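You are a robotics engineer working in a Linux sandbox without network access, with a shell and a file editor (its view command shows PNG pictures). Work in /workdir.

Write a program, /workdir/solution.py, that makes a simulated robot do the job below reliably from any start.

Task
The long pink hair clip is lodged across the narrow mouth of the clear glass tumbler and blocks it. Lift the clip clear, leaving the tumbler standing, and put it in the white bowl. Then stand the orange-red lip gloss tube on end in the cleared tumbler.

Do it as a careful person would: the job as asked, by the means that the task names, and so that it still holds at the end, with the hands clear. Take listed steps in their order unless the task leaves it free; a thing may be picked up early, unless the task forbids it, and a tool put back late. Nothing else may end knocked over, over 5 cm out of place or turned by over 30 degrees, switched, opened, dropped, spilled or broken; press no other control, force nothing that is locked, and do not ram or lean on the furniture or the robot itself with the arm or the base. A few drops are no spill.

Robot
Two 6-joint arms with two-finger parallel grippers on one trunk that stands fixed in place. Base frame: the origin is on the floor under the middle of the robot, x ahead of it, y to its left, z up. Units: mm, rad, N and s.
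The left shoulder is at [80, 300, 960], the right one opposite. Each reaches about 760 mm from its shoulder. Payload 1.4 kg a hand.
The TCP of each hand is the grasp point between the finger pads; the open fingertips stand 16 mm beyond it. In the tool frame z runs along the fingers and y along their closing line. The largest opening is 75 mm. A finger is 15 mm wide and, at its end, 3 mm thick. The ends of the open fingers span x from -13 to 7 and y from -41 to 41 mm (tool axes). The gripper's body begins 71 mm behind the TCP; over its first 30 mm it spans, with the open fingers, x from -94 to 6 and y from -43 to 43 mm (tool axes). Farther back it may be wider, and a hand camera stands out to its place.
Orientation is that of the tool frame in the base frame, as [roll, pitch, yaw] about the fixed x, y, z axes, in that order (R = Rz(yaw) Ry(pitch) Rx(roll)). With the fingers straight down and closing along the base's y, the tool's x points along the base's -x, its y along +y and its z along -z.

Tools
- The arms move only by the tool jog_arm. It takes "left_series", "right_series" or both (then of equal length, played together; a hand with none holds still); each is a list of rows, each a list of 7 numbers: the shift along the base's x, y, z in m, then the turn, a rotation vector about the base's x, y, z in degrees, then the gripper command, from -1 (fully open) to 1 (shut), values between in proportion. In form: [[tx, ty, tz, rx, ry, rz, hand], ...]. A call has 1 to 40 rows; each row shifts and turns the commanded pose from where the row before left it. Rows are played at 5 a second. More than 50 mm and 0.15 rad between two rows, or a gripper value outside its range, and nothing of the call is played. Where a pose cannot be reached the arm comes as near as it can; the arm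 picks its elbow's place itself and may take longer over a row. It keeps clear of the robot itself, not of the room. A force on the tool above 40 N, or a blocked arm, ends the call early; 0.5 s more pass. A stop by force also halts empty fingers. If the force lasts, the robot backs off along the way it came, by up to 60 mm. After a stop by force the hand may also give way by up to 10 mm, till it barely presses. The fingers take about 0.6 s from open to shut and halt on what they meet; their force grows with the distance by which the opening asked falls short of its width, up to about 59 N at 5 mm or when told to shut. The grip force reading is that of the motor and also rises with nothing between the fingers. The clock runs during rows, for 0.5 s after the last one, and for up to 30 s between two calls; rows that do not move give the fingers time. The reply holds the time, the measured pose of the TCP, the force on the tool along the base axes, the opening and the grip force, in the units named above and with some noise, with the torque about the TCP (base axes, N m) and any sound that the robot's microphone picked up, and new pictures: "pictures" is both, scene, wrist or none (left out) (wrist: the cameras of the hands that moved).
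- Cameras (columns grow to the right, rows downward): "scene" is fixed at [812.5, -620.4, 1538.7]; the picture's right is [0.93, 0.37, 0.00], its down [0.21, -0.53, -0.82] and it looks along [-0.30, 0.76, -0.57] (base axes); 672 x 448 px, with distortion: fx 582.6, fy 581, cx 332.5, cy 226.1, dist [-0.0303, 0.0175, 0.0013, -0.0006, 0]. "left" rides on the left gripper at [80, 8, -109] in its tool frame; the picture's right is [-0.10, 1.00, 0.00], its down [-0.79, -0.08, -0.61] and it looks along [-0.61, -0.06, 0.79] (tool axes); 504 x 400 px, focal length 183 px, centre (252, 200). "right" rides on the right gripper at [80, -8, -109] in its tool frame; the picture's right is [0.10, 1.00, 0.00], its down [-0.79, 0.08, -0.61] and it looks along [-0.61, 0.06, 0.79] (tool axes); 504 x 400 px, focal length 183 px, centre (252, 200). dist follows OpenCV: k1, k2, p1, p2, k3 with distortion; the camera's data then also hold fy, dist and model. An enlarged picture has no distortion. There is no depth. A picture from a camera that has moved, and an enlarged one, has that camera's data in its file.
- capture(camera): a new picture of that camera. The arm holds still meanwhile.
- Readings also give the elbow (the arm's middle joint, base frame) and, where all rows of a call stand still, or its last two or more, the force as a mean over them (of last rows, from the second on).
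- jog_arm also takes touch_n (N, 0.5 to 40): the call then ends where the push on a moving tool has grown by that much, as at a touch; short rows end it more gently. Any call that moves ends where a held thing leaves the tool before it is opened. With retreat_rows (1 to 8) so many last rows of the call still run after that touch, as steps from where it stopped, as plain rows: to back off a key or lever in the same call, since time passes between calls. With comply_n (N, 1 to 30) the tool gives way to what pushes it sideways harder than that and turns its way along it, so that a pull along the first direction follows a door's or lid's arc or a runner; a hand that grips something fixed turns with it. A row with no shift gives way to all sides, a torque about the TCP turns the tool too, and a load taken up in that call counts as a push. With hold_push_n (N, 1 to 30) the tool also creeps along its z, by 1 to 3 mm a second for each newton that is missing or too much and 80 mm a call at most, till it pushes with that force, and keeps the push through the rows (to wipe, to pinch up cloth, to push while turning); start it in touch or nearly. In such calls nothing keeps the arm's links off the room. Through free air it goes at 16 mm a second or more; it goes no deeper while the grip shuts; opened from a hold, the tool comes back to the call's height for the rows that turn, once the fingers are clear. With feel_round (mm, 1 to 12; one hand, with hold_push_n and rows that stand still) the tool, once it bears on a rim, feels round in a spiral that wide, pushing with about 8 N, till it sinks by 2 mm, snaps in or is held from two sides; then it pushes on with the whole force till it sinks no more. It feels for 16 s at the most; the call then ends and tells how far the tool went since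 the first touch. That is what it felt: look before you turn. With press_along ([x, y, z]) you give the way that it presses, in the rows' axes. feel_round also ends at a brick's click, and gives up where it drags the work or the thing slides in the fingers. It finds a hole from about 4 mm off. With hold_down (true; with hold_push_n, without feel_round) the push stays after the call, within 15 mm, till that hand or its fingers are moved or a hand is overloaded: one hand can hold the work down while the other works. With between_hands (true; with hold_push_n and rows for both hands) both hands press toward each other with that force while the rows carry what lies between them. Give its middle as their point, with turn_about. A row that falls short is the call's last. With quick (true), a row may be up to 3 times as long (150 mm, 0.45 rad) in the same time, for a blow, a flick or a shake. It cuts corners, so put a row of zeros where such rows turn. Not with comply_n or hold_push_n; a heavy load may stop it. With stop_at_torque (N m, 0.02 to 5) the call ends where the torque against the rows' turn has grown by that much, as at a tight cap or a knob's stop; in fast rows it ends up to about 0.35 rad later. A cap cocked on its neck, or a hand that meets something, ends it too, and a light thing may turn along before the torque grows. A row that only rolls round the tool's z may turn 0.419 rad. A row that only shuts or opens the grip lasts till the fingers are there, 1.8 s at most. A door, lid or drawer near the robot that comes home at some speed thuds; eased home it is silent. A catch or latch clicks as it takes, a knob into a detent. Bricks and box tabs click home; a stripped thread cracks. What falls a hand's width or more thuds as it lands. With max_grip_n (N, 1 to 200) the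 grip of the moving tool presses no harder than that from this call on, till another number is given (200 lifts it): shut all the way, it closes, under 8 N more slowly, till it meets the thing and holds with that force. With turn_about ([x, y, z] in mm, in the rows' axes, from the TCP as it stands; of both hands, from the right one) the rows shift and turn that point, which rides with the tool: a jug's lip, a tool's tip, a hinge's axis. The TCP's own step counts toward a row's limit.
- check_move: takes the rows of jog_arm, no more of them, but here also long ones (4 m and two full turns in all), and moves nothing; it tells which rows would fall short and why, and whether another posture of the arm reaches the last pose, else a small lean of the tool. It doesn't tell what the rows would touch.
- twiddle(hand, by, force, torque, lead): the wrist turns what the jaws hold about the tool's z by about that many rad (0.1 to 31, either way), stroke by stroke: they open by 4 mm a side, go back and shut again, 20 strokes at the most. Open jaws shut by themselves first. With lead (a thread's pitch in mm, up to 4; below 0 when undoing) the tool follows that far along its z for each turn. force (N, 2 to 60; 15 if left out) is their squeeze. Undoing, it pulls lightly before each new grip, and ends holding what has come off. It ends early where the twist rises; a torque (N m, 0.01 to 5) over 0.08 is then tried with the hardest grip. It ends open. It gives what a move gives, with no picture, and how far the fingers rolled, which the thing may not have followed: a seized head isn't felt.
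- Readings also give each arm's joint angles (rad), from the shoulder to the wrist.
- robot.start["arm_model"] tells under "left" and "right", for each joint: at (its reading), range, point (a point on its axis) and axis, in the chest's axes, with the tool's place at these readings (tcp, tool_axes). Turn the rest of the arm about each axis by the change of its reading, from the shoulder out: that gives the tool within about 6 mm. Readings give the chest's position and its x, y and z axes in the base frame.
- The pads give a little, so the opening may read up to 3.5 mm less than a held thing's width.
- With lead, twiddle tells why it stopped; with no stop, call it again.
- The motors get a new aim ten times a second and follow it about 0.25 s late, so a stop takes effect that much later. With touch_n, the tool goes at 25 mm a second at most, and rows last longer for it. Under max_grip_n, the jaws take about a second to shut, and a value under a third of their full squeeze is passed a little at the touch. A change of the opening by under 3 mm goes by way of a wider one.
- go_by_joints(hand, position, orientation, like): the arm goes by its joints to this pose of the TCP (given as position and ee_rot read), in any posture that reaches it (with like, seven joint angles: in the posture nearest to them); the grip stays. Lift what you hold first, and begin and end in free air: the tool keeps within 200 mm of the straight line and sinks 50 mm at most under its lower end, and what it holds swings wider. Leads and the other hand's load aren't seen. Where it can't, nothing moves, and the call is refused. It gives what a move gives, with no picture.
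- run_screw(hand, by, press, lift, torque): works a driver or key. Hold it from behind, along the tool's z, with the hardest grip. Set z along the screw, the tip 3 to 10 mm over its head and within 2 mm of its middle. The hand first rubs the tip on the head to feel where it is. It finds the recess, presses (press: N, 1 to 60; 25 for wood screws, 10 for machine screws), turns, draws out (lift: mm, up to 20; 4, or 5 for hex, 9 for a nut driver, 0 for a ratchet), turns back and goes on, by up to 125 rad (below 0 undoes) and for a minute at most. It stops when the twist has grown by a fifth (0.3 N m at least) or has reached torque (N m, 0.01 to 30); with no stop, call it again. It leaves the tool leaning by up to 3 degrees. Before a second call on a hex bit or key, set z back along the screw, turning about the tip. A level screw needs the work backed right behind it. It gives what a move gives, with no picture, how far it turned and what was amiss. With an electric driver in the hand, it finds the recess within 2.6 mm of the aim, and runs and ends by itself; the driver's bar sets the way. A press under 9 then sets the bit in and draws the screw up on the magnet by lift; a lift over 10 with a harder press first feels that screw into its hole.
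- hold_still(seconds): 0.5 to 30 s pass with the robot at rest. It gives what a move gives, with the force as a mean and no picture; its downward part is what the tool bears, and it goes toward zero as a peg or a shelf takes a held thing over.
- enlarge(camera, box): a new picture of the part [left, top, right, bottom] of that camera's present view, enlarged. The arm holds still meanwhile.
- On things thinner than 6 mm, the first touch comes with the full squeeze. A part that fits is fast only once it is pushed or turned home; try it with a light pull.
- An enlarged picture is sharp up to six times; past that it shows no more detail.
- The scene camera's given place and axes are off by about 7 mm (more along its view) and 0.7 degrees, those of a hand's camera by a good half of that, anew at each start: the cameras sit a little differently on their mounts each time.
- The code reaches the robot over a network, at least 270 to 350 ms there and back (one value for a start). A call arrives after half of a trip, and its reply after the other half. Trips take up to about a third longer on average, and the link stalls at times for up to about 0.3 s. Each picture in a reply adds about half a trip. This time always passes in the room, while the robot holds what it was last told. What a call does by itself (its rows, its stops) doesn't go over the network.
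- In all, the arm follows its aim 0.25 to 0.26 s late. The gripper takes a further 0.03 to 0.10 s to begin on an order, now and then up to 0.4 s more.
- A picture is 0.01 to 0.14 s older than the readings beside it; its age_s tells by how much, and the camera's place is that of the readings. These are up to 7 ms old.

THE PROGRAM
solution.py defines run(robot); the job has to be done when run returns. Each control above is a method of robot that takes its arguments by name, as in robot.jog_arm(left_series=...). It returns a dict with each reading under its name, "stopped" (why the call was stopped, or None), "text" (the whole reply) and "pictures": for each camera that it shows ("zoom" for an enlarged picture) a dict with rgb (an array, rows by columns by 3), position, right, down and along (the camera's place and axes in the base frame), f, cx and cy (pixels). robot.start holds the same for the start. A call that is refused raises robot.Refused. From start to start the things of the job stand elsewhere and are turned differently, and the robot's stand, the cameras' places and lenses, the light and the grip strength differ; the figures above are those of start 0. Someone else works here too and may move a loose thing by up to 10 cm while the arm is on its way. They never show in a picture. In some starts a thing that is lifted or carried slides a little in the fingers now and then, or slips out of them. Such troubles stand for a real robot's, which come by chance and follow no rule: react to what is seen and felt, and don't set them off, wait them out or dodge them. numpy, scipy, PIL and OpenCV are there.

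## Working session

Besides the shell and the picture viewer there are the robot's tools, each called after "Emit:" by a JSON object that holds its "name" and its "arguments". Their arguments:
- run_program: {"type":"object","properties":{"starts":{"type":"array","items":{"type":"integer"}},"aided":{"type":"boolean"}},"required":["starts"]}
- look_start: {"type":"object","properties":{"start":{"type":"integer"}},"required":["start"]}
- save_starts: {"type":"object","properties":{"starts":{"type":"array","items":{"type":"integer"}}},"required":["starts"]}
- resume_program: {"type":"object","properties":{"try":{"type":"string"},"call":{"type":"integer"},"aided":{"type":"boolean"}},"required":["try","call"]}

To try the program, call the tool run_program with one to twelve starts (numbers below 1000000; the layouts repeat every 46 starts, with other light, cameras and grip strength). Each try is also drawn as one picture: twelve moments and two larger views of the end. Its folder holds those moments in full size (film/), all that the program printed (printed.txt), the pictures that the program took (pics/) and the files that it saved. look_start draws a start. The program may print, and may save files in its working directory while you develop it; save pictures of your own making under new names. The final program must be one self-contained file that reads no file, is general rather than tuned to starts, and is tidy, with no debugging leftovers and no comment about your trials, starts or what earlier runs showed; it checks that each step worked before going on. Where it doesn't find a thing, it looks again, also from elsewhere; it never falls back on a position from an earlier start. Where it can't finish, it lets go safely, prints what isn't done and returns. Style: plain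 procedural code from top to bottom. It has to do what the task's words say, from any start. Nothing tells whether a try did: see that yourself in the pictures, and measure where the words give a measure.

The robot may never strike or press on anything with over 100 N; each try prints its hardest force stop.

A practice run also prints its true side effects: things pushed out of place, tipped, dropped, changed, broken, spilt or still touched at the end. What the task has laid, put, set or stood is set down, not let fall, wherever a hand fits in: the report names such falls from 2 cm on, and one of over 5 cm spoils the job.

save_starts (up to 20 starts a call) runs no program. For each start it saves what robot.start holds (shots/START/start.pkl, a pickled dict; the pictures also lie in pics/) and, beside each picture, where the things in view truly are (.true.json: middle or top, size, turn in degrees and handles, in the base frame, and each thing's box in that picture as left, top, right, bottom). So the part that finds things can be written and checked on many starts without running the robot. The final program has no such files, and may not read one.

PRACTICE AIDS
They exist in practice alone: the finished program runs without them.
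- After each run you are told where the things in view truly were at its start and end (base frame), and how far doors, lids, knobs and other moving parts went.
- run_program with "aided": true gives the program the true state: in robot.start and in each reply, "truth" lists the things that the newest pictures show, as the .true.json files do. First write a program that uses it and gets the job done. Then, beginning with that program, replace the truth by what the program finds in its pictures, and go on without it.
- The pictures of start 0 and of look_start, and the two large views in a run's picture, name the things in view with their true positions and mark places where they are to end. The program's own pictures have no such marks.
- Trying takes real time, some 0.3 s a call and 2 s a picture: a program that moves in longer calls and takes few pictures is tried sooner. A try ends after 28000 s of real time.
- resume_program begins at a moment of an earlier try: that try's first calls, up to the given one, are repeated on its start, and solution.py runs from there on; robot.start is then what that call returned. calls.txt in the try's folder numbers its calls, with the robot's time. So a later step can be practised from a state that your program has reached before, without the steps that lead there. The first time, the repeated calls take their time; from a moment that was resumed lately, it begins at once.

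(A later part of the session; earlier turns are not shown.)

```bash
cd /workdir && cat src/60_plan.py
```

```text
# ---------------------------------------------------------------- planning

APPROACH = 78.0


def straddle(name, around, pitch, skew, flip, along, bite):
    """Tool poses in a thing's frame with a finger on each side of it, and its width between them.

    The fingers come from the side given by around, lean along the thing by pitch, stand askew to
    it by skew, meet it at the place along its length and reach past its middle line by bite.
    """
    frame = turn("YZ", np.column_stack([around, skew]))
    rotation = turn("x", pitch[:, None]) @ pointing(90 + flip, 0)
    overhang = -(rotation[:, 2] @ finger([15.5]).T).min(1)
    position = np.outer(along, (0, 1, 0)) + frame[..., 2] * (overhang - bite)[:, None]
    lengthwise = make_pose(MIDDLES[name]) if name == "clip" else make_pose(rotation=turn("x", 90))
    poses = lengthwise @ make_pose(position, frame @ rotation)
    x, y, z = np.moveaxis(place(np.linalg.inv(poses), SOLIDS[name]), -1, 0)
    between = np.where((x < 12) & (z < 20) & (x > z - 45), y, 0)
    low, high = between.min(1), between.max(1)
    return shifted(poses, poses[:, :3, 1] * ((low + high) / 2)[:, None]), high - low


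def clip_grips():
    """Grips on the clip. They reach well past its plate: held by its combs alone, it falls open."""
    def plate_edge(around):
        return np.maximum(14 * np.cos(np.radians(around)) - 11 * abs(np.sin(np.radians(around))), 0)

    common = (np.arange(-85, 86, 10), (0, 180), (-22, -11, 0, 11, 22))
    from_above = grid(np.arange(-52.5, 53, 7.5), np.arange(-21, 22, 7), (14, 9), *common)
    at_full_stretch = grid((-60, -52.5, 52.5, 60), (-7, 0, 7), [5], *common)
    on_the_counter = grid([0], [0], [-1], *common)
    from_elsewhere = grid((70, 90, 110, 160, 180, 200, 250, 270, 290), [0], (8, 14), *common)
    options = np.vstack([from_above, at_full_stretch, on_the_counter, from_elsewhere])
    around, skew, past, pitch, flip, along = options.T
    squared = np.where(around <= 60, 0, np.round(around / 90) * 90)
    # Pads that meet the plate's edge and the top of the clasp wedge the clip instead of squaring it.
    wedging = np.interp(around - squared, (-45, -30, 45, 55), (1, 0, 0, 1))
    poses, width = straddle("clip", around, pitch, skew, flip, along, plate_edge(around) + past)
    holds, _ = straddle("clip", squared, pitch, 0 * skew, flip, along, plate_edge(squared) + past)
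    cost = (((around - squared) / 22) ** 2 + (skew / 12) ** 2 + (along / 16) ** 2 + (pitch / 70) ** 6
            + (14 - past) / 3.5 + 3 * (around > 60) + 5 * wedging)
    return {"pose": poses, "hold": holds, "cost": cost, "least width": np.where(past > 0, 17.5, 14),
            "opening": width + 22 - np.minimum(abs(around - squared), 45) / 4}


def tube_grips():
    """Grips on the tube, best near its top, so that the fingers stay above the tumbler's rim."""
    options = grid(np.arange(0, 360, 10), np.arange(-60, 61, 5), [0], (0, 180), (65, 90, 98), (9, 17))
    poses, width = straddle("tube", *options.T)
    pitch, along, bite = options[:, (1, 4, 5)].T
    return {"pose": poses, "hold": poses, "opening": width + 26, "least width": width - 8,
            "cost": (98 - along) / 30 + (17 - bite) / 5 + abs(pitch + 35) / 60}


def way_out(poses):
    """The direction in which open fingers leave a thing: back and up, between their pads."""
    x, z = np.minimum(poses[..., 2, 0], 0), np.minimum(poses[..., 2, 2] - 0.6, -0.1)
    way = poses[..., :3, 0] * x[..., None] + poses[..., :3, 2] * z[..., None]
    return way / length(way)[..., None]


def hoist_for(job, name, pose):
    """How far a thing has to rise from this pose to be clear of what is round it."""
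    vessel = in_vessel(job, name, pose)
    if vessel is None:
        return 35.0
    return middle_of(job, vessel)[2] + 22 - place(pose, SOLIDS[name])[:, 2].min()


def station_cost(job, hand, name, poses, openings, hoists, base):
    """Base plus the cost of taking or leaving a thing with the tool at each of these poses."""
    openings, hoists, cost = (np.broadcast_to(each, poses.shape[:-2]).astype(float)
                              for each in (openings, hoists, base))

    def on_the_way(some):
        raised = shifted(poses[some], np.outer(hoists[some], UP))
        backed = shifted(poses[some], APPROACH * way_out(poses[some]))
        return (strain(hand, raised) + posture_cost(job, hand, backed)) / 2

    def fingers(some):
        points = place(poses[some], finger_pair(FINGER_POINTS, openings[some]))
        barred = through_a_wall(job, np.stack(np.split(points, 2, -2))).any(0)
        return (7 * shortfall(gap(job, points, (name, "counter")), 8, -1.2)
                + shortfall(points[..., 2].min(-1) - COUNTER, 3, 0) + np.where(barred, np.inf, 0))

    for extra in (lambda some: posture_cost(job, hand, poses[some]), on_the_way, fingers):
        left = np.argwhere(np.isfinite(cost))
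        for some in np.array_split(left, len(left) // 3000 + 1):
            cost[tuple(some.T)] += extra(tuple(some.T))
    return cost


def turned_round(poses, name, spots, step):
    """The poses with their middles over each of the spots, turned about the vertical in steps."""
    centred = shifted(poses, -place(poses, MIDDLES[name]) * (1, 1, 0))
    frames = make_pose(np.asarray(spots)[:, None] * (1, 1, 0),
                       turn("z", np.arange(0, 360, step)[:, None]))
    return (frames.reshape(-1, 4, 4) @ centred[:, None]).reshape(-1, 4, 4)


def bowl_rests():
    """Poses of the clip slanting into a bowl at the origin, one end over the rim, or just above that."""
    (radii, heights), half = WALLS["bowl"][0].T, WALLS["bowl"][1]
    rests = []
    for slant, roll in grid((-40, -31, -22, -12, 12, 22, 31, 40), (-90, -60, -30, -15, 0, 15, 30, 60, 90)):
        rotation = turn("XY", (slant, roll))
        offsets = grid(np.arange(-8, 9, 2), [8 * np.sign(slant)], [0])
        points = (SOLIDS["clip"] - MIDDLES["clip"]) @ rotation.T + offsets[:, None]
        radius = length(points[..., :2])
        under = np.where(radius < BOWL_RADIUS + 2, np.interp(radius + half, radii, heights) + half, 0)
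        needed = (under - points[..., 2]).max(1)
        middle = offsets[needed.argmin()] + UP * needed.min()
        rests += [make_pose(middle + UP * above - rotation @ MIDDLES["clip"], rotation)
                  for above in (0, 7, 14)]
    return np.array(rests)


def final_poses(job, name):
    """Poses in which the clip may be left in the bowl, or the tube in the tumbler, with costs."""
    vessel = job["things"][GOALS[name]][:3, 3]
    if name == "tube":
        rests = make_pose(UP * TUMBLER_FLOOR)[None]
    else:
        rests = bowl_rests()
    poses = (make_pose(vessel, turn("z", np.arange(0, 360, 10)[:, None])) @ rests[:, None])
    poses = poses.reshape(-1, 4, 4)
    height = place(poses, MIDDLES[name])[:, 2]
    fall = height - height.min()
    return poses, fall / 5 + np.maximum(fall - 17, 0) + 2 * abs(poses[:, 2, 0])


def hoists_for(job, name, poses):
    return np.array([hoist_for(job, name, pose) for pose in poses])


def plan_transfer(job, name, start, targets, target_costs):
    """The cheapest hand, grip and target for carrying a thing from one pose to one of several."""
    grips, hoists, best = job["grips"][name], hoists_for(job, name, targets), {"cost": np.inf}
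    for hand in SIDES:
        taking = station_cost(job, hand, name, start @ grips["pose"], grips["opening"],
                              hoist_for(job, name, start), grips["cost"])
        order = np.argsort(taking)[:np.isfinite(taking).sum()]
        order = order[np.sort(np.unique(grips["hold"][order].round(2), True, axis=0)[1])]
        for some in np.array_split(order, len(order) // 20 + 1):
            base = taking[some, None] + target_costs
            total = station_cost(job, hand, name, targets @ grips["hold"][some, None], 44, hoists,
                                 np.where(base < best["cost"], base, np.inf))
            if total.min(initial=np.inf) < best["cost"]:
                row, column = np.unravel_index(total.argmin(), total.shape)
                best = {key: values[some[row]] for key, values in grips.items()}
                best.update(cost=total.min(), hand=hand, target=targets[column])
    return best


def counter_poses(job, name, start, anyhow=False):
    """Poses in which a thing may be left on bare counter for a new grip, with costs."""
    spots = grid(np.arange(560, 690, 32), np.arange(-160, 360, 40), [COUNTER])
    view = scene_view(job)
    pixels = project(view, spots[:, None] + grid(np.arange(-40, 41, 10), np.arange(-40, 41, 10), [0]))
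    bare = (sample(view["saturation"], pixels) < 0.2) & (abs(sample(view["value"], pixels) - 1) < 0.5)
    tips = grid((0, -20, 20), (0, -45, 45, -90, 90)) if name == "clip" else grid((0, 90), (0,))
    ways = np.concatenate([make_pose(rotation=turn("XY", tips if anyhow else [(0, 0)])), [start]])
    ways = ways[:len(ways) - (support_of(name, start) is not None)]
    ways = shifted(ways, np.outer(COUNTER - place(ways, SOLIDS[name])[..., 2].min(-1), UP))
    poses = turned_round(ways, name, spots, 20)
    costs = np.tile(np.repeat(5 * (1 - bare.mean(1)) + length(spots - start[:3, 3]) / 250, 18), len(ways))
    costs += 3 * shortfall(gap(job, place(poses, SOLIDS[name]), (name, "counter")), 70, 25)
    return poses[np.isfinite(costs)], costs[np.isfinite(costs)]


def onward_costs(job, name, poses):
    """About what it costs to carry a thing to its vessel from each of these poses on the counter."""
    grips = {key: values[::7 if name == "tube" else 59] for key, values in job["grips"][name].items()}
    finals, final_costs = (each[::1 if name == "tube" else 7] for each in final_poses(job, name))
    least = np.full(len(poses), np.inf)
    for hand in SIDES:
        leaving = station_cost(job, hand, name, finals @ grips["hold"][:, None], 44,
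                               hoists_for(job, name, finals), final_costs).min(1) + grips["cost"]
        for index in np.flatnonzero(np.isfinite(leaving)):
            base = np.where(leaving[index] < least, leaving[index], np.inf)
            least = np.minimum(least, station_cost(job, hand, name, poses @ grips["pose"][index],
                                                   grips["opening"][index], 35, base))
    return least


def nearest_hand(job, name):
    return min(SIDES, key=lambda hand: length(middle_of(job, name) - arm_base(hand)))


def plan_move(job, name):
    """How to get a thing into its vessel: at once or, where that is out of reach, by way of the counter."""
    start = job["things"][name]
    plan = dict(plan_transfer(job, name, start, *final_poses(job, name)), vessel=GOALS[name])
    if plan["cost"] > (3.5 if name == "tube" else 25):
        poses, costs = counter_poses(job, name, start)
        costs = costs + onward_costs(job, name, poses) + 2.5
        if np.isfinite(costs.min()):
            some = np.argsort(costs)[:min(400, np.isfinite(costs).sum())]
            relay = plan_transfer(job, name, start, poses[some], costs[some])
            if relay["cost"] < plan["cost"]:
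                plan = dict(relay, vessel=None, places=(poses[some], costs[some]))
    if not np.isfinite(plan["cost"]):
        plan["hand"] = nearest_hand(job, name)
        return plan  # DEBUG
    debug_plan(job, name, plan)  # DEBUG
    return plan
```

```bash
cd /workdir && cat src/70_act.py
```

```text
# ---------------------------------------------------------------- handling

SQUEEZE = {"clip": 25.0, "tube": 30.0}


def withdraw(job, hand):
    """Draw the open fingers back from whatever they are round, the soft joints' play taken up first."""
    for _ in range(4):
        before = tool_pose(job, hand)
        glide(job, hand, shifted(before, UP * 8))
        if tool_pose(job, hand)[2, 3] > before[2, 3] + 1.5:
            break
    tool = tool_pose(job, hand)
    return glide(job, hand, shifted(tool, APPROACH * way_out(tool)))


def park(job, hand):
    rest = make_pose((370, 320 * SIDES[hand], COUNTER + 200), pointing(0, 5))
    if length(tool_pose(job, hand)[:3, 3] - rest[:3, 3]) > 40:
        travel(job, hand, rest)


def let_go(job, hand):
    """Open the fingers a little and draw them away."""
    name, in_hand = job["held"][hand]
    job["held"][hand], job["things"][name] = None, tool_pose(job, hand) @ in_hand
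    set_opening(job, hand, min(job["reading"][hand + "_grip_width"] + 20, WIDEST))
    jog(job, hand, np.zeros((2, 6)))
    debug_truth(job, name, "released")  # DEBUG
    withdraw(job, hand)


def check_hold(job, hand, *others):
    """Measure how the thing now sits in the fingers. False if it has left them.

    others are further ways in which it may sit there without having slid.
    """
    name, before = job["held"][hand]
    jog(job, hand, np.zeros((2, 6)))
    if job["reading"][hand + "_grip_width"] < 4:
        return False
    swings = list(make_pose(rotation=turn("y", [[0], [-20], [20], [-45], [45]])) @ before)
    view = hand_view(job, hand, outline_of(name, tool_pose(job, hand) @ swings).reshape(-1, 3), 20)
    view, in_hand, to_beat = dict(view, pose=job["mounts"][hand]), before, 0.4
    unmoved = [([pose], 12, (2, 1, 2, 2, 4, 2)) for pose in (before, *others)]
    slid = ([before], 45, (10, 1, 10, 2, 5, 2))
    swung = (swings, 55, (10, 1, 10, 2, 10, 2))
    for guesses, slack, spread in (*unmoved, slid, swung):
        pose, quality = match(view, name, guesses, slack, spread)
        if quality > to_beat:
            in_hand = pose
        if quality > to_beat or slack < 45:
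            to_beat = max(to_beat, quality + 0.15)
    # Smaller turns than this are within the error of the fit.
    if name == "tube" and lean(np.linalg.inv(before) @ in_hand) < 7:
        in_hand = shifted(before, place(in_hand, MIDDLES[name]) - place(before, MIDDLES[name]))
    job["held"][hand] = (name, in_hand)
    debug_held(job, hand, before, to_beat - 0.15)  # DEBUG
    return True


def check_lean(job, hand):
    """Correct the held tube's lean by the fixed camera, which sees it from another side."""
    name, in_hand = job["held"][hand]
    tool = tool_pose(job, hand)
    pose = tool @ in_hand
    view = scene_view(job, outline_of(name, pose), 30)
    if view is not None:
        seen, quality = match(view, name, [pose], 25, (10, 10, 10, 5, 5, 1))
        if quality > 0.7:
            ray = (pose[:3, 3] - view["pose"][:3, 3]) @ pose[:3, :3] * (1, 1, 0)
            axis = pose[:3, :3] @ ray / length(ray)
            turned = nudged(tool, np.r_[0, 0, 0, axis * (difference(pose, seen)[1] @ axis)])
            job["held"][hand] = (name, np.linalg.inv(tool) @ turned @ in_hand)
        debug_held(job, hand, in_hand, quality)  # DEBUG


def avoid_grip(job, name, plan):
    """Make a grip that has failed, and those like it, less attractive."""
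    grips = job["grips"][name]
    change = (grips["pose"] - plan["pose"]) * (1, 1, 1, 1 / 25)
    grips["cost"] = grips["cost"] + 2 * (length(change.reshape(-1, 16)) < 0.4)


def pick_up(job, name, plan):
    """Close in on a thing by the hand's camera, grip it and lift it. False if that fails."""
    hand = plan["hand"]

    def station(distance):
        goal = job["things"][name] @ plan["pose"]
        return shifted(goal, distance * way_out(goal))

    job["opening"][hand] = plan["opening"]
    if not (travel(job, hand, station(APPROACH)) and look(job, hand, name, 20)):
        return False
    if not (settle(job, hand, station(APPROACH), 7) and glide(job, hand, station(18))
            and fit_of(job, hand, name, 8, learn=False) > 0.35
            and settle(job, hand, station(-job["deeper"]), tries=4)):
        withdraw(job, hand)
        return False
    if tool_pose(job, hand)[2, 3] > station(0)[2, 3] + 5:
        print(f"Something keeps the fingers from getting round the {name}.")
        avoid_grip(job, name, plan)
        withdraw(job, hand)
        return False
    debug_truth(job, name, "before closing", hand, station(0))  # DEBUG
    set_opening(job, hand, 0.0, max_grip_n=SQUEEZE[name])
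    pose, tool, width = job["things"].pop(name), tool_pose(job, hand), job["reading"][hand + "_grip_width"]
    job["held"][hand] = (name, np.linalg.inv(tool) @ pose)
    debug(job, "closed", width, job["reading"][hand + "_grip_force"])  # DEBUG
    if width < plan["least width"]:
        print(f"The fingers have no proper hold on the {name}.")
        job["deeper"] = min(job["deeper"] + 3, 6)
        avoid_grip(job, name, plan)
        let_go(job, hand)
        return False
    job["deeper"] = 0
    settle(job, hand, shifted(tool, UP * hoist_for(job, name, pose)), 6)
    if name == "clip" and width < 23.5:
        job["held"][hand] = (name, np.linalg.inv(plan["hold"]))
        check_hold(job, hand, np.linalg.inv(tool) @ pose)
    return True


def release_pose(job, plan, firmness):
    """Where the tool has to be to leave what it holds, and how high above that it can arrive.

    The greater the firmness, the more it keeps to the target that was chosen before.
    """
    hand = plan["hand"]
    name, in_hand = job["held"][hand]
    targets, costs = final_poses(job, name) if plan["vessel"] else plan["places"]
    tools, hoists = targets @ np.linalg.inv(in_hand), hoists_for(job, name, targets)
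    astray = length((targets[:, :3, :3] - plan["target"][:3, :3]).reshape(-1, 9))
    costs = station_cost(job, hand, name, tools, job["reading"][hand + "_grip_width"] + 20, hoists,
                         costs + firmness * astray)
    debug(job, "release cost", costs.min())  # DEBUG
    if not np.isfinite(costs.min()):
        return None, None
    plan["target"] = targets[costs.argmin()]
    return tools[costs.argmin()], hoists[costs.argmin()]


def lower(job, hand, goal, beyond):
    """Go down to a pose, and up to beyond mm on, till the hand stalls, and ease off the push.

    False if it stalls too high.
    """
    height, lost = tool_pose(job, hand)[2, 3] - goal[2, 3], -20.0
    while height > -beyond and lost < (8 if height < 12 else 25):
        step = np.clip(height - 9, 3.5, 35)
        if not glide(job, hand, shifted(goal, UP * (height - step))):
            return False
        sunk = height - (tool_pose(job, hand)[2, 3] - goal[2, 3])
        height, lost = height - sunk, lost + step - sunk if abs(sunk) < 0.4 * step else 0.0
        debug(job, "  down", step, difference(goal, tool_pose(job, hand))[0])  # DEBUG
    if lost > 4:
        glide(job, hand, shifted(tool_pose(job, hand), UP * (lost - 4)))
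    return height < 15


def carry(job, plan):
    """Carry what the hand holds over its place, make sure of that place and lower it there.

    False if the thing is still in the air and in the fingers.
    """
    hand, vessel = plan["hand"], plan["vessel"]
    name, sure = job["held"][hand][0], False
    for attempt in range(7):
        if not check_hold(job, hand):
            print(f"The {name} has slipped out of the fingers.")
            return True
        if sure and name == "tube":
            check_lean(job, hand)
        goal, hoist = release_pose(job, plan, 2 + 3 * attempt ** 2)
        if goal is None:
            break
        above = shifted(goal, UP * hoist)
        shift, spin = difference(tool_pose(job, hand), above)
        if sure and length(shift) < 55 and length(spin) < 15:
            if settle(job, hand, above, 5) and lower(job, hand, goal, 3 if name == "clip" else 10):
                debug_truth(job, name, "down", hand, goal)  # DEBUG
                return True
            settle(job, hand, above, 6)
            sure = False
        elif travel(job, hand, shifted(above, UP * 28)):
            sure = vessel is None or still_there(job, hand, vessel)
            if not sure:
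                print(f"The {vessel} is not seen where it stood; looking for it.")
                park(job, OTHER[hand])
                inspect(job, hand, vessel)
    return False


def put_aside(job, hand):
    """Leave what the hand holds on bare counter."""
    name, in_hand = job["held"][hand]
    print(f"Setting the {name} down on the counter.")
    pose = tool_pose(job, hand) @ in_hand
    plan = {"hand": hand, "vessel": None, "target": pose, "places": counter_poses(job, name, pose, True)}
    if not carry(job, plan):
        tool = tool_pose(job, hand)
        lowest = place(tool @ job["held"][hand][1], SOLIDS[name])[:, 2].min()
        lower(job, hand, shifted(tool, UP * (COUNTER - lowest)), 10)
    let_go(job, hand)


# ---------------------------------------------------------------- the job

STEPS = {"clip": "the hair clip is not in the bowl",
         "tube": "the lip gloss tube does not stand in the tumbler"}


def clip_shows_in_bowl(job, source):
    bowl = job["things"]["bowl"]
    view = view_from(job, source, outline_of("bowl", bowl), 10)
    if view is None:
        return False
    middle = silhouette(view, [circle(BOWL_RADIUS - 20, BOWL_HEIGHT)], bowl)
    debug(job, "pink share", source, colour_mask(view, "clip")[middle > 0].mean(), debug_error("clip", job["things"]["clip"]))  # DEBUG
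    return (colour_mask(view, "clip") * middle).sum() > 0.1 * middle.sum()


def is_done(job, hand, name):
    """Look whether the clip shows in the middle of the bowl, or the tube upright in the tumbler."""
    if name == "clip":
        inspect(job, hand, "bowl")
        return clip_shows_in_bowl(job, hand)
    inspect(job, hand, "tube")
    inspect(job, hand, "tumbler")
    return in_vessel(job, name, job["things"][name]) == "tumbler" and lean(job["things"][name]) < 10


def bring(job, name):
    """Get a thing into its vessel, and see that it is there."""
    for _ in range(8):
        plan = plan_move(job, name)
        hand = plan["hand"]
        park(job, OTHER[hand])
        if hand not in job["ready"]:
            calibrate_mount(job, hand)
        if plan["vessel"]:
            inspect(job, hand, plan["vessel"])
        inspect(job, hand, name)
        if name == "clip":
            look_under_clip(job, hand)
        plan = plan_move(job, name)
        if not np.isfinite(plan["cost"]):
            raise RuntimeError(f"neither hand can take the {name} and reach the {GOALS[name]} with it")
        if plan["hand"] == hand and pick_up(job, name, plan):
            if carry(job, plan):
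                let_go(job, hand)
            else:
                put_aside(job, hand)
            if plan["vessel"] and is_done(job, hand, name):
                return
        inspect(job, hand, name)
    raise RuntimeError(f"the {name} would not go into the {GOALS[name]}")


def begin(robot):
    """All that the program knows about the robot and the things."""
    job = {"robot": robot, "reading": robot.start, "things": {}, "sightings": [], "sites": [],
           "scene shift": np.zeros(3), "offsets": {hand: np.zeros(6) for hand in SIDES},
           "opening": dict.fromkeys(SIDES, WIDEST), "held": dict.fromkeys(SIDES), "ready": set(),
           "greys": {source: [] for source in ("scene", *SIDES)}, "deeper": 0,
           "grips": {"clip": clip_grips(), "tube": tube_grips()}}
    job["mounts"] = {hand: np.linalg.inv(read_pose(job, hand)) @ camera_pose(robot.start["pictures"][hand])
                     for hand in SIDES}
    return job


def run(robot):
    robot = debug_robot(robot)  # DEBUG
    job, left_to_do = begin(robot), list(STEPS)
    try:
        for hand in SIDES:
            park(job, hand)
        for name in ("bowl", "tube", "clip"):
            find(job, name)
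        if not look_under_clip(job, "scene"):
            find(job, "tumbler")
        for name in STEPS:
            bring(job, name)
            left_to_do.remove(name)
        for hand in SIDES:
            park(job, hand)
        if not (clip_shows_in_bowl(job, "scene") or is_done(job, nearest_hand(job, "bowl"), "clip")):
            left_to_do.append("clip")
            bring(job, "clip")
            left_to_do.remove("clip")
    except (RuntimeError, robot.Refused) as trouble:
        print(f"Stopping: {trouble}.")
    for hand in SIDES:
        if job["held"][hand]:
            put_aside(job, hand)
        park(job, hand)
    for name in left_to_do:
        print(f"Not done: {STEPS[name]}.")
    if not left_to_do:
        print("The hair clip lies in the bowl and the lip gloss tube stands in the tumbler.")
```

```bash
cd /workdir && cat src/50_look.py src/55_find.py
```

```text
# ---------------------------------------------------------------- looking

def middle_of(job, name):
    return place(job["things"][name], MIDDLES[name])


def enlarged(job, source, camera, points, margin):
    """An enlarged picture round the points, with margin mm to spare; None if they are out of view."""
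    if in_picture(camera, points).mean() < 0.2:
        return None
    pixels = np.clip(project(camera, points), 0, camera["size"])
    spare = margin * pixels_per_mm(camera, points.mean(0))
    half = camera["size"] * np.clip(((np.ptp(pixels, axis=0) / 2 + spare) / camera["size"]).max(),
                                    1 / 12, 0.499)
    centre = np.clip((pixels.min(0) + pixels.max(0)) / 2, half + 0.01, camera["size"] - half - 0.01)
    box = np.r_[centre - half, centre + half].tolist()
    return job["robot"].enlarge(camera=source, box=box)["pictures"]["zoom"]


def scene_view(job, points=None, margin=0.0):
    """A new view from the fixed camera: all of it, or the part round some points."""
    first = job["robot"].start["pictures"]["scene"]
    pose = shifted(camera_pose(first), job["scene shift"])
    if points is None:
        picture = job["robot"].capture(camera="scene")["pictures"]["scene"]
    else:
        picture = enlarged(job, "scene", make_camera(first, pose), points, margin)
    return picture and make_view(picture, pose, job["greys"]["scene"])


def hand_view(job, hand, points=None, margin=0.0):
    """A new view from a hand's camera: all of it, or the part round some points."""
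    pose = tool_pose(job, hand) @ job["mounts"][hand]
    if points is None:
        picture = job["robot"].capture(camera=hand)["pictures"][hand]
    else:
        camera = make_camera(job["robot"].start["pictures"][hand], pose)
        picture = enlarged(job, hand, camera, points, margin)
    return picture and make_view(picture, pose, job["greys"][hand])


def outline_of(name, pose):
    return place(pose, np.vstack(OUTLINES[name]))


def upright(name, pose):
    """The same thing stood straight, with its middle and its heading kept."""
    heading = np.degrees(np.arctan2(-pose[0, 1], pose[1, 1]))
    return make_pose(place(pose, MIDDLES[name]) - MIDDLES[name], turn("z", heading))


def support_of(name, pose):
    """Height of the level surface on which the thing stands upright; None if it lies or leans."""
    levels = (COUNTER, COUNTER + (TUMBLER_HEIGHT if name == "clip" else 0))
    level = min(levels, key=lambda height: abs(height - pose[2, 3]))
    return level if lean(pose) < 11 and abs(level - pose[2, 3]) < 30 else None


def note_sighting(job, source, name, pose):
    """Keep a sighting of a standing thing, and work out anew how far off arms and fixed camera are."""
    middle = place(pose, MIDDLES[name])
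    earlier = [sighting for sighting in job["sightings"] if sighting["name"] == name]
    seasoned = sum(sighting["source"] == source for sighting in job["sightings"])
    allowed = 14 if source == "scene" or seasoned > 1 else 30 if seasoned else 65
    if earlier and length(middle[:2] - job["sites"][earlier[-1]["site"]]) < allowed:
        site = earlier[-1]["site"]
    else:
        site = len(job["sites"])
        job["sites"].append(middle[:2])
    sighting = {"source": source, "name": name, "site": site, "level": support_of(name, pose)}
    if source == "scene":
        sighting["seen"] = middle - job["scene shift"]
    else:
        sighting.update(read=read_pose(job, source), seen=np.linalg.inv(tool_pose(job, source)) @ pose)
    job["sightings"].append(sighting)
    calibrate(job)


def calibrate(job):
    """Fit the joints' offsets and the fixed camera's shift to all the sightings."""
    spread = np.r_[np.tile((0.8, 1.5, 1.5, 2, 2, 2.5), 2), 15, 15]

    def misfit(values):
        offsets, sites = dict(zip(SIDES, values[:12].reshape(2, 6))), values[14:].reshape(-1, 2)
        misses = [values[:14] / spread]
        for sighting in job["sightings"]:
            source, name, site = sighting["source"], sighting["name"], sites[sighting["site"]]
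            if source == "scene":
                misses.append((sighting["seen"][:2] + values[12:14] - site) / 3.5)
                continue
            tool = with_offsets(source, sighting["read"], offsets[source])
            pose = tool @ sighting["seen"]
            middle = place(pose, MIDDLES[name])
            miss = middle - (*site, sighting["level"] + MIDDLES[name][2])
            ray = middle - place(tool, job["mounts"][source][:3, 3])
            miss = miss - 0.4 * ray * (miss @ ray) / (ray @ ray)
            doubt = np.radians({"clip": 3.5, "tube": 1.8}.get(name, 1.2))
            misses += [miss / (1.5 + 0.006 * length(ray)), pose[:2, 2] / doubt]
        return np.concatenate(misses)

    values = np.r_[job["offsets"]["left"], job["offsets"]["right"], job["scene shift"][:2],
                   np.ravel(job["sites"])]
    miss = misfit(values)
    slope = np.column_stack([misfit(values + step) - miss for step in np.eye(len(values)) * 0.1]) / 0.1
    weight = np.ones(len(miss))
    for _ in range(5):
        change = np.linalg.lstsq(slope * weight[:, None], -miss * weight, rcond=None)[0]
        weight[14:] = (1 + ((miss + slope @ change)[14:] / 2.5) ** 2) ** -0.5
    values = values + change
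    for name in job["things"]:
        sites = [sighting["site"] for sighting in job["sightings"] if sighting["name"] == name]
        drift = change[14:].reshape(-1, 2)[sites[-1]] if sites else change[12:14]
        job["things"][name] = shifted(job["things"][name], (*drift, 0))
    job["offsets"] = dict(zip(SIDES, values[:12].reshape(2, 6)))
    job["scene shift"], job["sites"] = np.r_[values[12:14], 0], list(values[14:].reshape(-1, 2))


def accept(job, source, name, pose, learn=True):
    """Take a pose seen by a camera as the place of the thing."""
    if support_of(name, pose) is not None and not in_vessel(job, name, pose):
        if learn and source == "scene":
            unshifted = shifted(pose, -job["scene shift"])
            note_sighting(job, source, name, pose)
            pose = shifted(unshifted, job["scene shift"])
        elif learn:
            in_tool = np.linalg.inv(tool_pose(job, source)) @ pose
            note_sighting(job, source, name, pose)
            pose = tool_pose(job, source) @ in_tool
        pose = upright(name, pose)
    job["things"][name] = pose
    debug_thing(job, source, name)  # DEBUG


def in_vessel(job, name, pose):
    """The name of the vessel that holds the clip or the tube at this pose, if any."""
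    if name in SOLIDS:
        points = place(pose, SOLIDS[name])
        for vessel, radius, height in (("bowl", BOWL_RADIUS - 22, BOWL_HEIGHT - 3),
                                       ("tumbler", TUMBLER_RADIUS - 3, TUMBLER_HEIGHT - 30)):
            if (vessel in job["things"] and points[:, 2].min() < job["things"][vessel][2, 3] + height
                    and length(points.mean(0)[:2] - job["things"][vessel][:2, 3]) < radius):
                return vessel
    return None


# ---------------------------------------------------------------- finding

FAIR_FIT = {"clip": 0.55, "tube": 0.6, "bowl": 0.45, "tumbler": 0.33}


def view_from(job, source, points=None, margin=0.0):
    if source == "scene":
        return scene_view(job, points, margin)
    return hand_view(job, source, points, margin)


def fit_of(job, source, name, slack, learn=True):
    """Look for a thing within slack mm of where it is thought to be, and take over a fair fit."""
    pose = job["things"][name]
    level = support_of(name, pose) if not in_vessel(job, name, pose) else None
    wide = max(3.0, slack / 2)
    if source != "scene":
        spread = (wide, wide, min(wide, 12), *((4, 4, 10) if learn or level is None else (2, 2, 3)))
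    elif level is None:
        spread = (wide, wide, 1, 4, 4, 10)
    else:
        pose, spread = shifted(pose, UP * (level - pose[2, 3])), (wide, wide, 0.1, 0.3, 0.3, 20)
    view = view_from(job, source, outline_of(name, pose), slack + 8)
    if view is None:
        return 0.0
    pose, quality = match(view, name, [pose], slack, spread)
    if quality >= FAIR_FIT[name]:
        accept(job, source, name, pose, learn)
    return quality


def look(job, source, name, slack, learn=True):
    """Whether a camera shows the thing within slack mm of where it was thought to be."""
    return fit_of(job, source, name, slack, learn) >= FAIR_FIT[name]


def attitudes(job, name, view, pixel):
    """Ways in which a thing seen at a pixel may rest, as height of the support, pitch and roll."""
    ways = {"clip": [(TUMBLER_HEIGHT, 0, 0), (0, 0, 0), (0, 0, 92), (0, 0, -105)],
            "tube": [(0, 0, 0), (0, 90, 0)]}[name]
    for vessel, floor, pitch in (("bowl", BOWL_FLOOR + 6, 25), ("tumbler", TUMBLER_FLOOR, 62)):
        if vessel in job["things"]:
            axis = job["things"][vessel][:2, 3]
            if length(back_project(view, pixel, COUNTER + floor + 35)[:2] - axis) < 50:
                if name == "clip":
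                    ways += [(floor, *way) for way in grid((-pitch, pitch), (0, 90, -90, 180))]
                else:
                    ways = [(floor, 0, 0), (floor, 85 - pitch, 0)] + ways
    return ways


def foot_first(view, pose):
    """A lying tube's pose, turned end for end if its beige foot shows at the other end."""
    turned = pose @ make_pose((0, 0, TUBE_LENGTH + TUBE_FOOT), turn("x", 180))
    feet = [project(view, place(each, grid((-4, 4), (-4, 4), (5, 9, 13)))) for each in (pose, turned)]
    beige = [np.median(sample(view["saturation"], foot)) for foot in feet]
    return pose if beige[0] >= beige[1] else turned


def identify(job, view, name, spot, height_spread):
    """The pose of a thing that shows at a spot, however it rests there, and how well it fits."""
    middle = np.array(MIDDLES[name])
    if name not in SOLIDS:
        tipping = 0.3 * height_spread
        return match(view, name, [make_pose(spot - middle)], 125 if name == "tumbler" else 30,
                     (60, 60, height_spread, tipping, tipping, 20))
    pixel, best = project(view, spot), (None, 0.0)
    for floor, pitch, roll in attitudes(job, name, view, pixel):
        rotation = turn("XY", (pitch, roll))
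        height = COUNTER + floor - ((SOLIDS[name] - middle) @ rotation[2]).min()
        headings = [0] if name == "tube" and pitch == 0 else range(0, 360, 30)
        guesses = [make_pose(back_project(view, pixel, height) - each @ middle, each)
                   for each in (turn("z", heading) @ rotation for heading in headings)]
        tipping = 8 if pitch or roll else 0.3 * height_spread
        spread = (20, 20, height_spread, tipping, tipping, 20)
        pose, quality = match(view, name, guesses, 75, spread)
        if name == "tube" and pitch == 90:
            pose, quality = match(view, name, [foot_first(view, pose)], 15, spread)
        if quality > best[1] + 0.05:
            best = (pose, quality)
        if quality > 0.8:
            break
    return best


def search(job, source, name):
    """Search all that a camera shows for a thing. True if it is found."""
    if name == "tumbler":
        known = [job["things"][each][:2, 3] for each in ("tumbler", "clip") if each in job["things"]]
        spots = [np.r_[spot, COUNTER + MIDDLES[name][2]] for spot in known]
    elif name == "bowl":
        spots = pale_round_spots(view_from(job, source))
    else:
        spots = coloured_spots(view_from(job, source), name, COUNTER + 60)[:3]
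    for spot in spots:
        view = view_from(job, source, spot[None], 165 if name == "tumbler" else 85)
        if view is not None:
            pose, quality = identify(job, view, name, spot, 0.5 if source == "scene" else 12)
            if quality >= FAIR_FIT[name] and in_work_area(pose[:3, 3]):
                accept(job, source, name, pose)
                return True
    return False


def take_viewpoint(job, hand, point, distance=190):
    """Bring a hand's camera to look down on a point, past what the hand holds. False if it can't."""
    asides = (-0.5, 0.5) if job["held"][hand] else (0,)
    heading, tilt, away, aside = grid(np.arange(-40, 41, 20), np.arange(0, 61, 5),
                                      distance + np.arange(0, 481, 20), asides).T
    rotation = pointing(bearing(hand, point) + heading, tilt)
    sight = np.column_stack([np.full(len(aside), -0.25), aside, np.ones(len(aside))])
    sight = job["mounts"][hand][:3, 3] + sight * (away / length(sight))[:, None]
    poses = make_pose(point - (rotation @ sight[..., None])[..., 0], rotation)
    cost = (posture_cost(job, hand, poses) + away / 120 + abs(tilt - 30) / 40 + abs(heading) / 60
            + shortfall(poses[:, 2, 3], COUNTER + 175, COUNTER + 150))
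    fine = np.isfinite(cost)
    cost[fine] += 3 * shortfall(free_room(job, hand, poses[fine]), 45, 20)
    return bool(np.isfinite(cost.min())) and travel(job, hand, poses[cost.argmin()])


def find(job, name):
    """Find a thing with the fixed camera or else, from several places, with a hand's."""
    if search(job, "scene", name):
        return
    last_seen = [middle_of(job, each) for each in (name, "clip") if each in job["things"]][:1]
    for point in last_seen + list(grid([640], (220, 0, -200, 400), [COUNTER + 50])):
        hand = "left" if point[1] > -60 else "right"
        if take_viewpoint(job, hand, point, 290):
            if search(job, hand, name) or search(job, "scene", name):
                return
    raise RuntimeError(f"the {name} is nowhere to be seen")


def inspect(job, hand, name):
    """Take a close look at a thing with the hand that is to work on it."""
    for _ in range(3):
        before = middle_of(job, name)
        take_viewpoint(job, hand, before)
        seasoned = any(sighting["source"] == hand for sighting in job["sightings"])
        if look(job, hand, name, 28 if seasoned else 55):
            return
        if not search(job, hand, name):
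            find(job, name)
        elif length(middle_of(job, name) - before) < 60:
            return
    raise RuntimeError(f"the {hand} hand's camera does not make out the {name}")


def look_under_clip(job, source):
    """If the clip lies at the height of the tumbler's rim, see just where that is under it."""
    clip = job["things"]["clip"]
    if support_of("clip", clip) != COUNTER + TUMBLER_HEIGHT:
        return False
    centred = job["things"]["tumbler"] = shifted(clip, -UP * TUMBLER_HEIGHT)
    view = view_from(job, source, outline_of("tumbler", centred), 20)
    if view is not None:
        view["covered"] = silhouette(view, OUTLINES["clip"], clip)
        pose, quality = match(view, "tumbler", [centred], 10, (5, 5, 0.5, 1, 1, 3))
        if quality >= FAIR_FIT["tumbler"]:
            job["things"]["tumbler"][:2, 3] = place(pose, MIDDLES["tumbler"])[:2]
    debug_thing(job, source, "tumbler")  # DEBUG
    return True


def calibrate_mount(job, hand):
    """Measure where a hand's camera sits, from its view of the empty fingers."""
    for tilt in (5, 15, -5):
        job["opening"][hand] = 46.0
        travel(job, hand, make_pose((420, 300 * SIDES[hand], COUNTER + 200), pointing(0, tilt)))
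        tool, opening = tool_pose(job, hand), job["reading"][hand + "_grip_width"]
        view = hand_view(job, hand, place(tool, finger_pair(finger((15.5, -25)), opening)), 10)
        mount, quality = match_fingers(view, tool, opening)
        debug(job, "mount", hand, mount[:3, 3], quality)  # DEBUG
        if quality > 0.5:
            job["mounts"][hand] = mount
            break
    job["ready"].add(hand)


def still_there(job, hand, name):
    """Whether a vessel is seen to stand where it did, while a hand waits above it."""
    def shift_seen(source, slack):
        before = job["things"][name]
        if not look(job, source, name, slack, learn=False):
            return None
        shift = length(job["things"][name][:2, 3] - before[:2, 3])
        if source != hand and shift < 12:
            job["things"][name] = before
        return shift

    for source, slack in ((hand, 14), ("scene", 14), ("scene", 125), (OTHER[hand], 25)):
        if source == OTHER[hand] and take_viewpoint(job, source, middle_of(job, name), 330):
            for landmark in set(job["things"]) - {name}:
                if not in_vessel(job, landmark, job["things"][landmark]):
                    look(job, source, landmark, 55)
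        shift = shift_seen(source, slack)
        if shift is not None:
            return shift < 12
    return False
```

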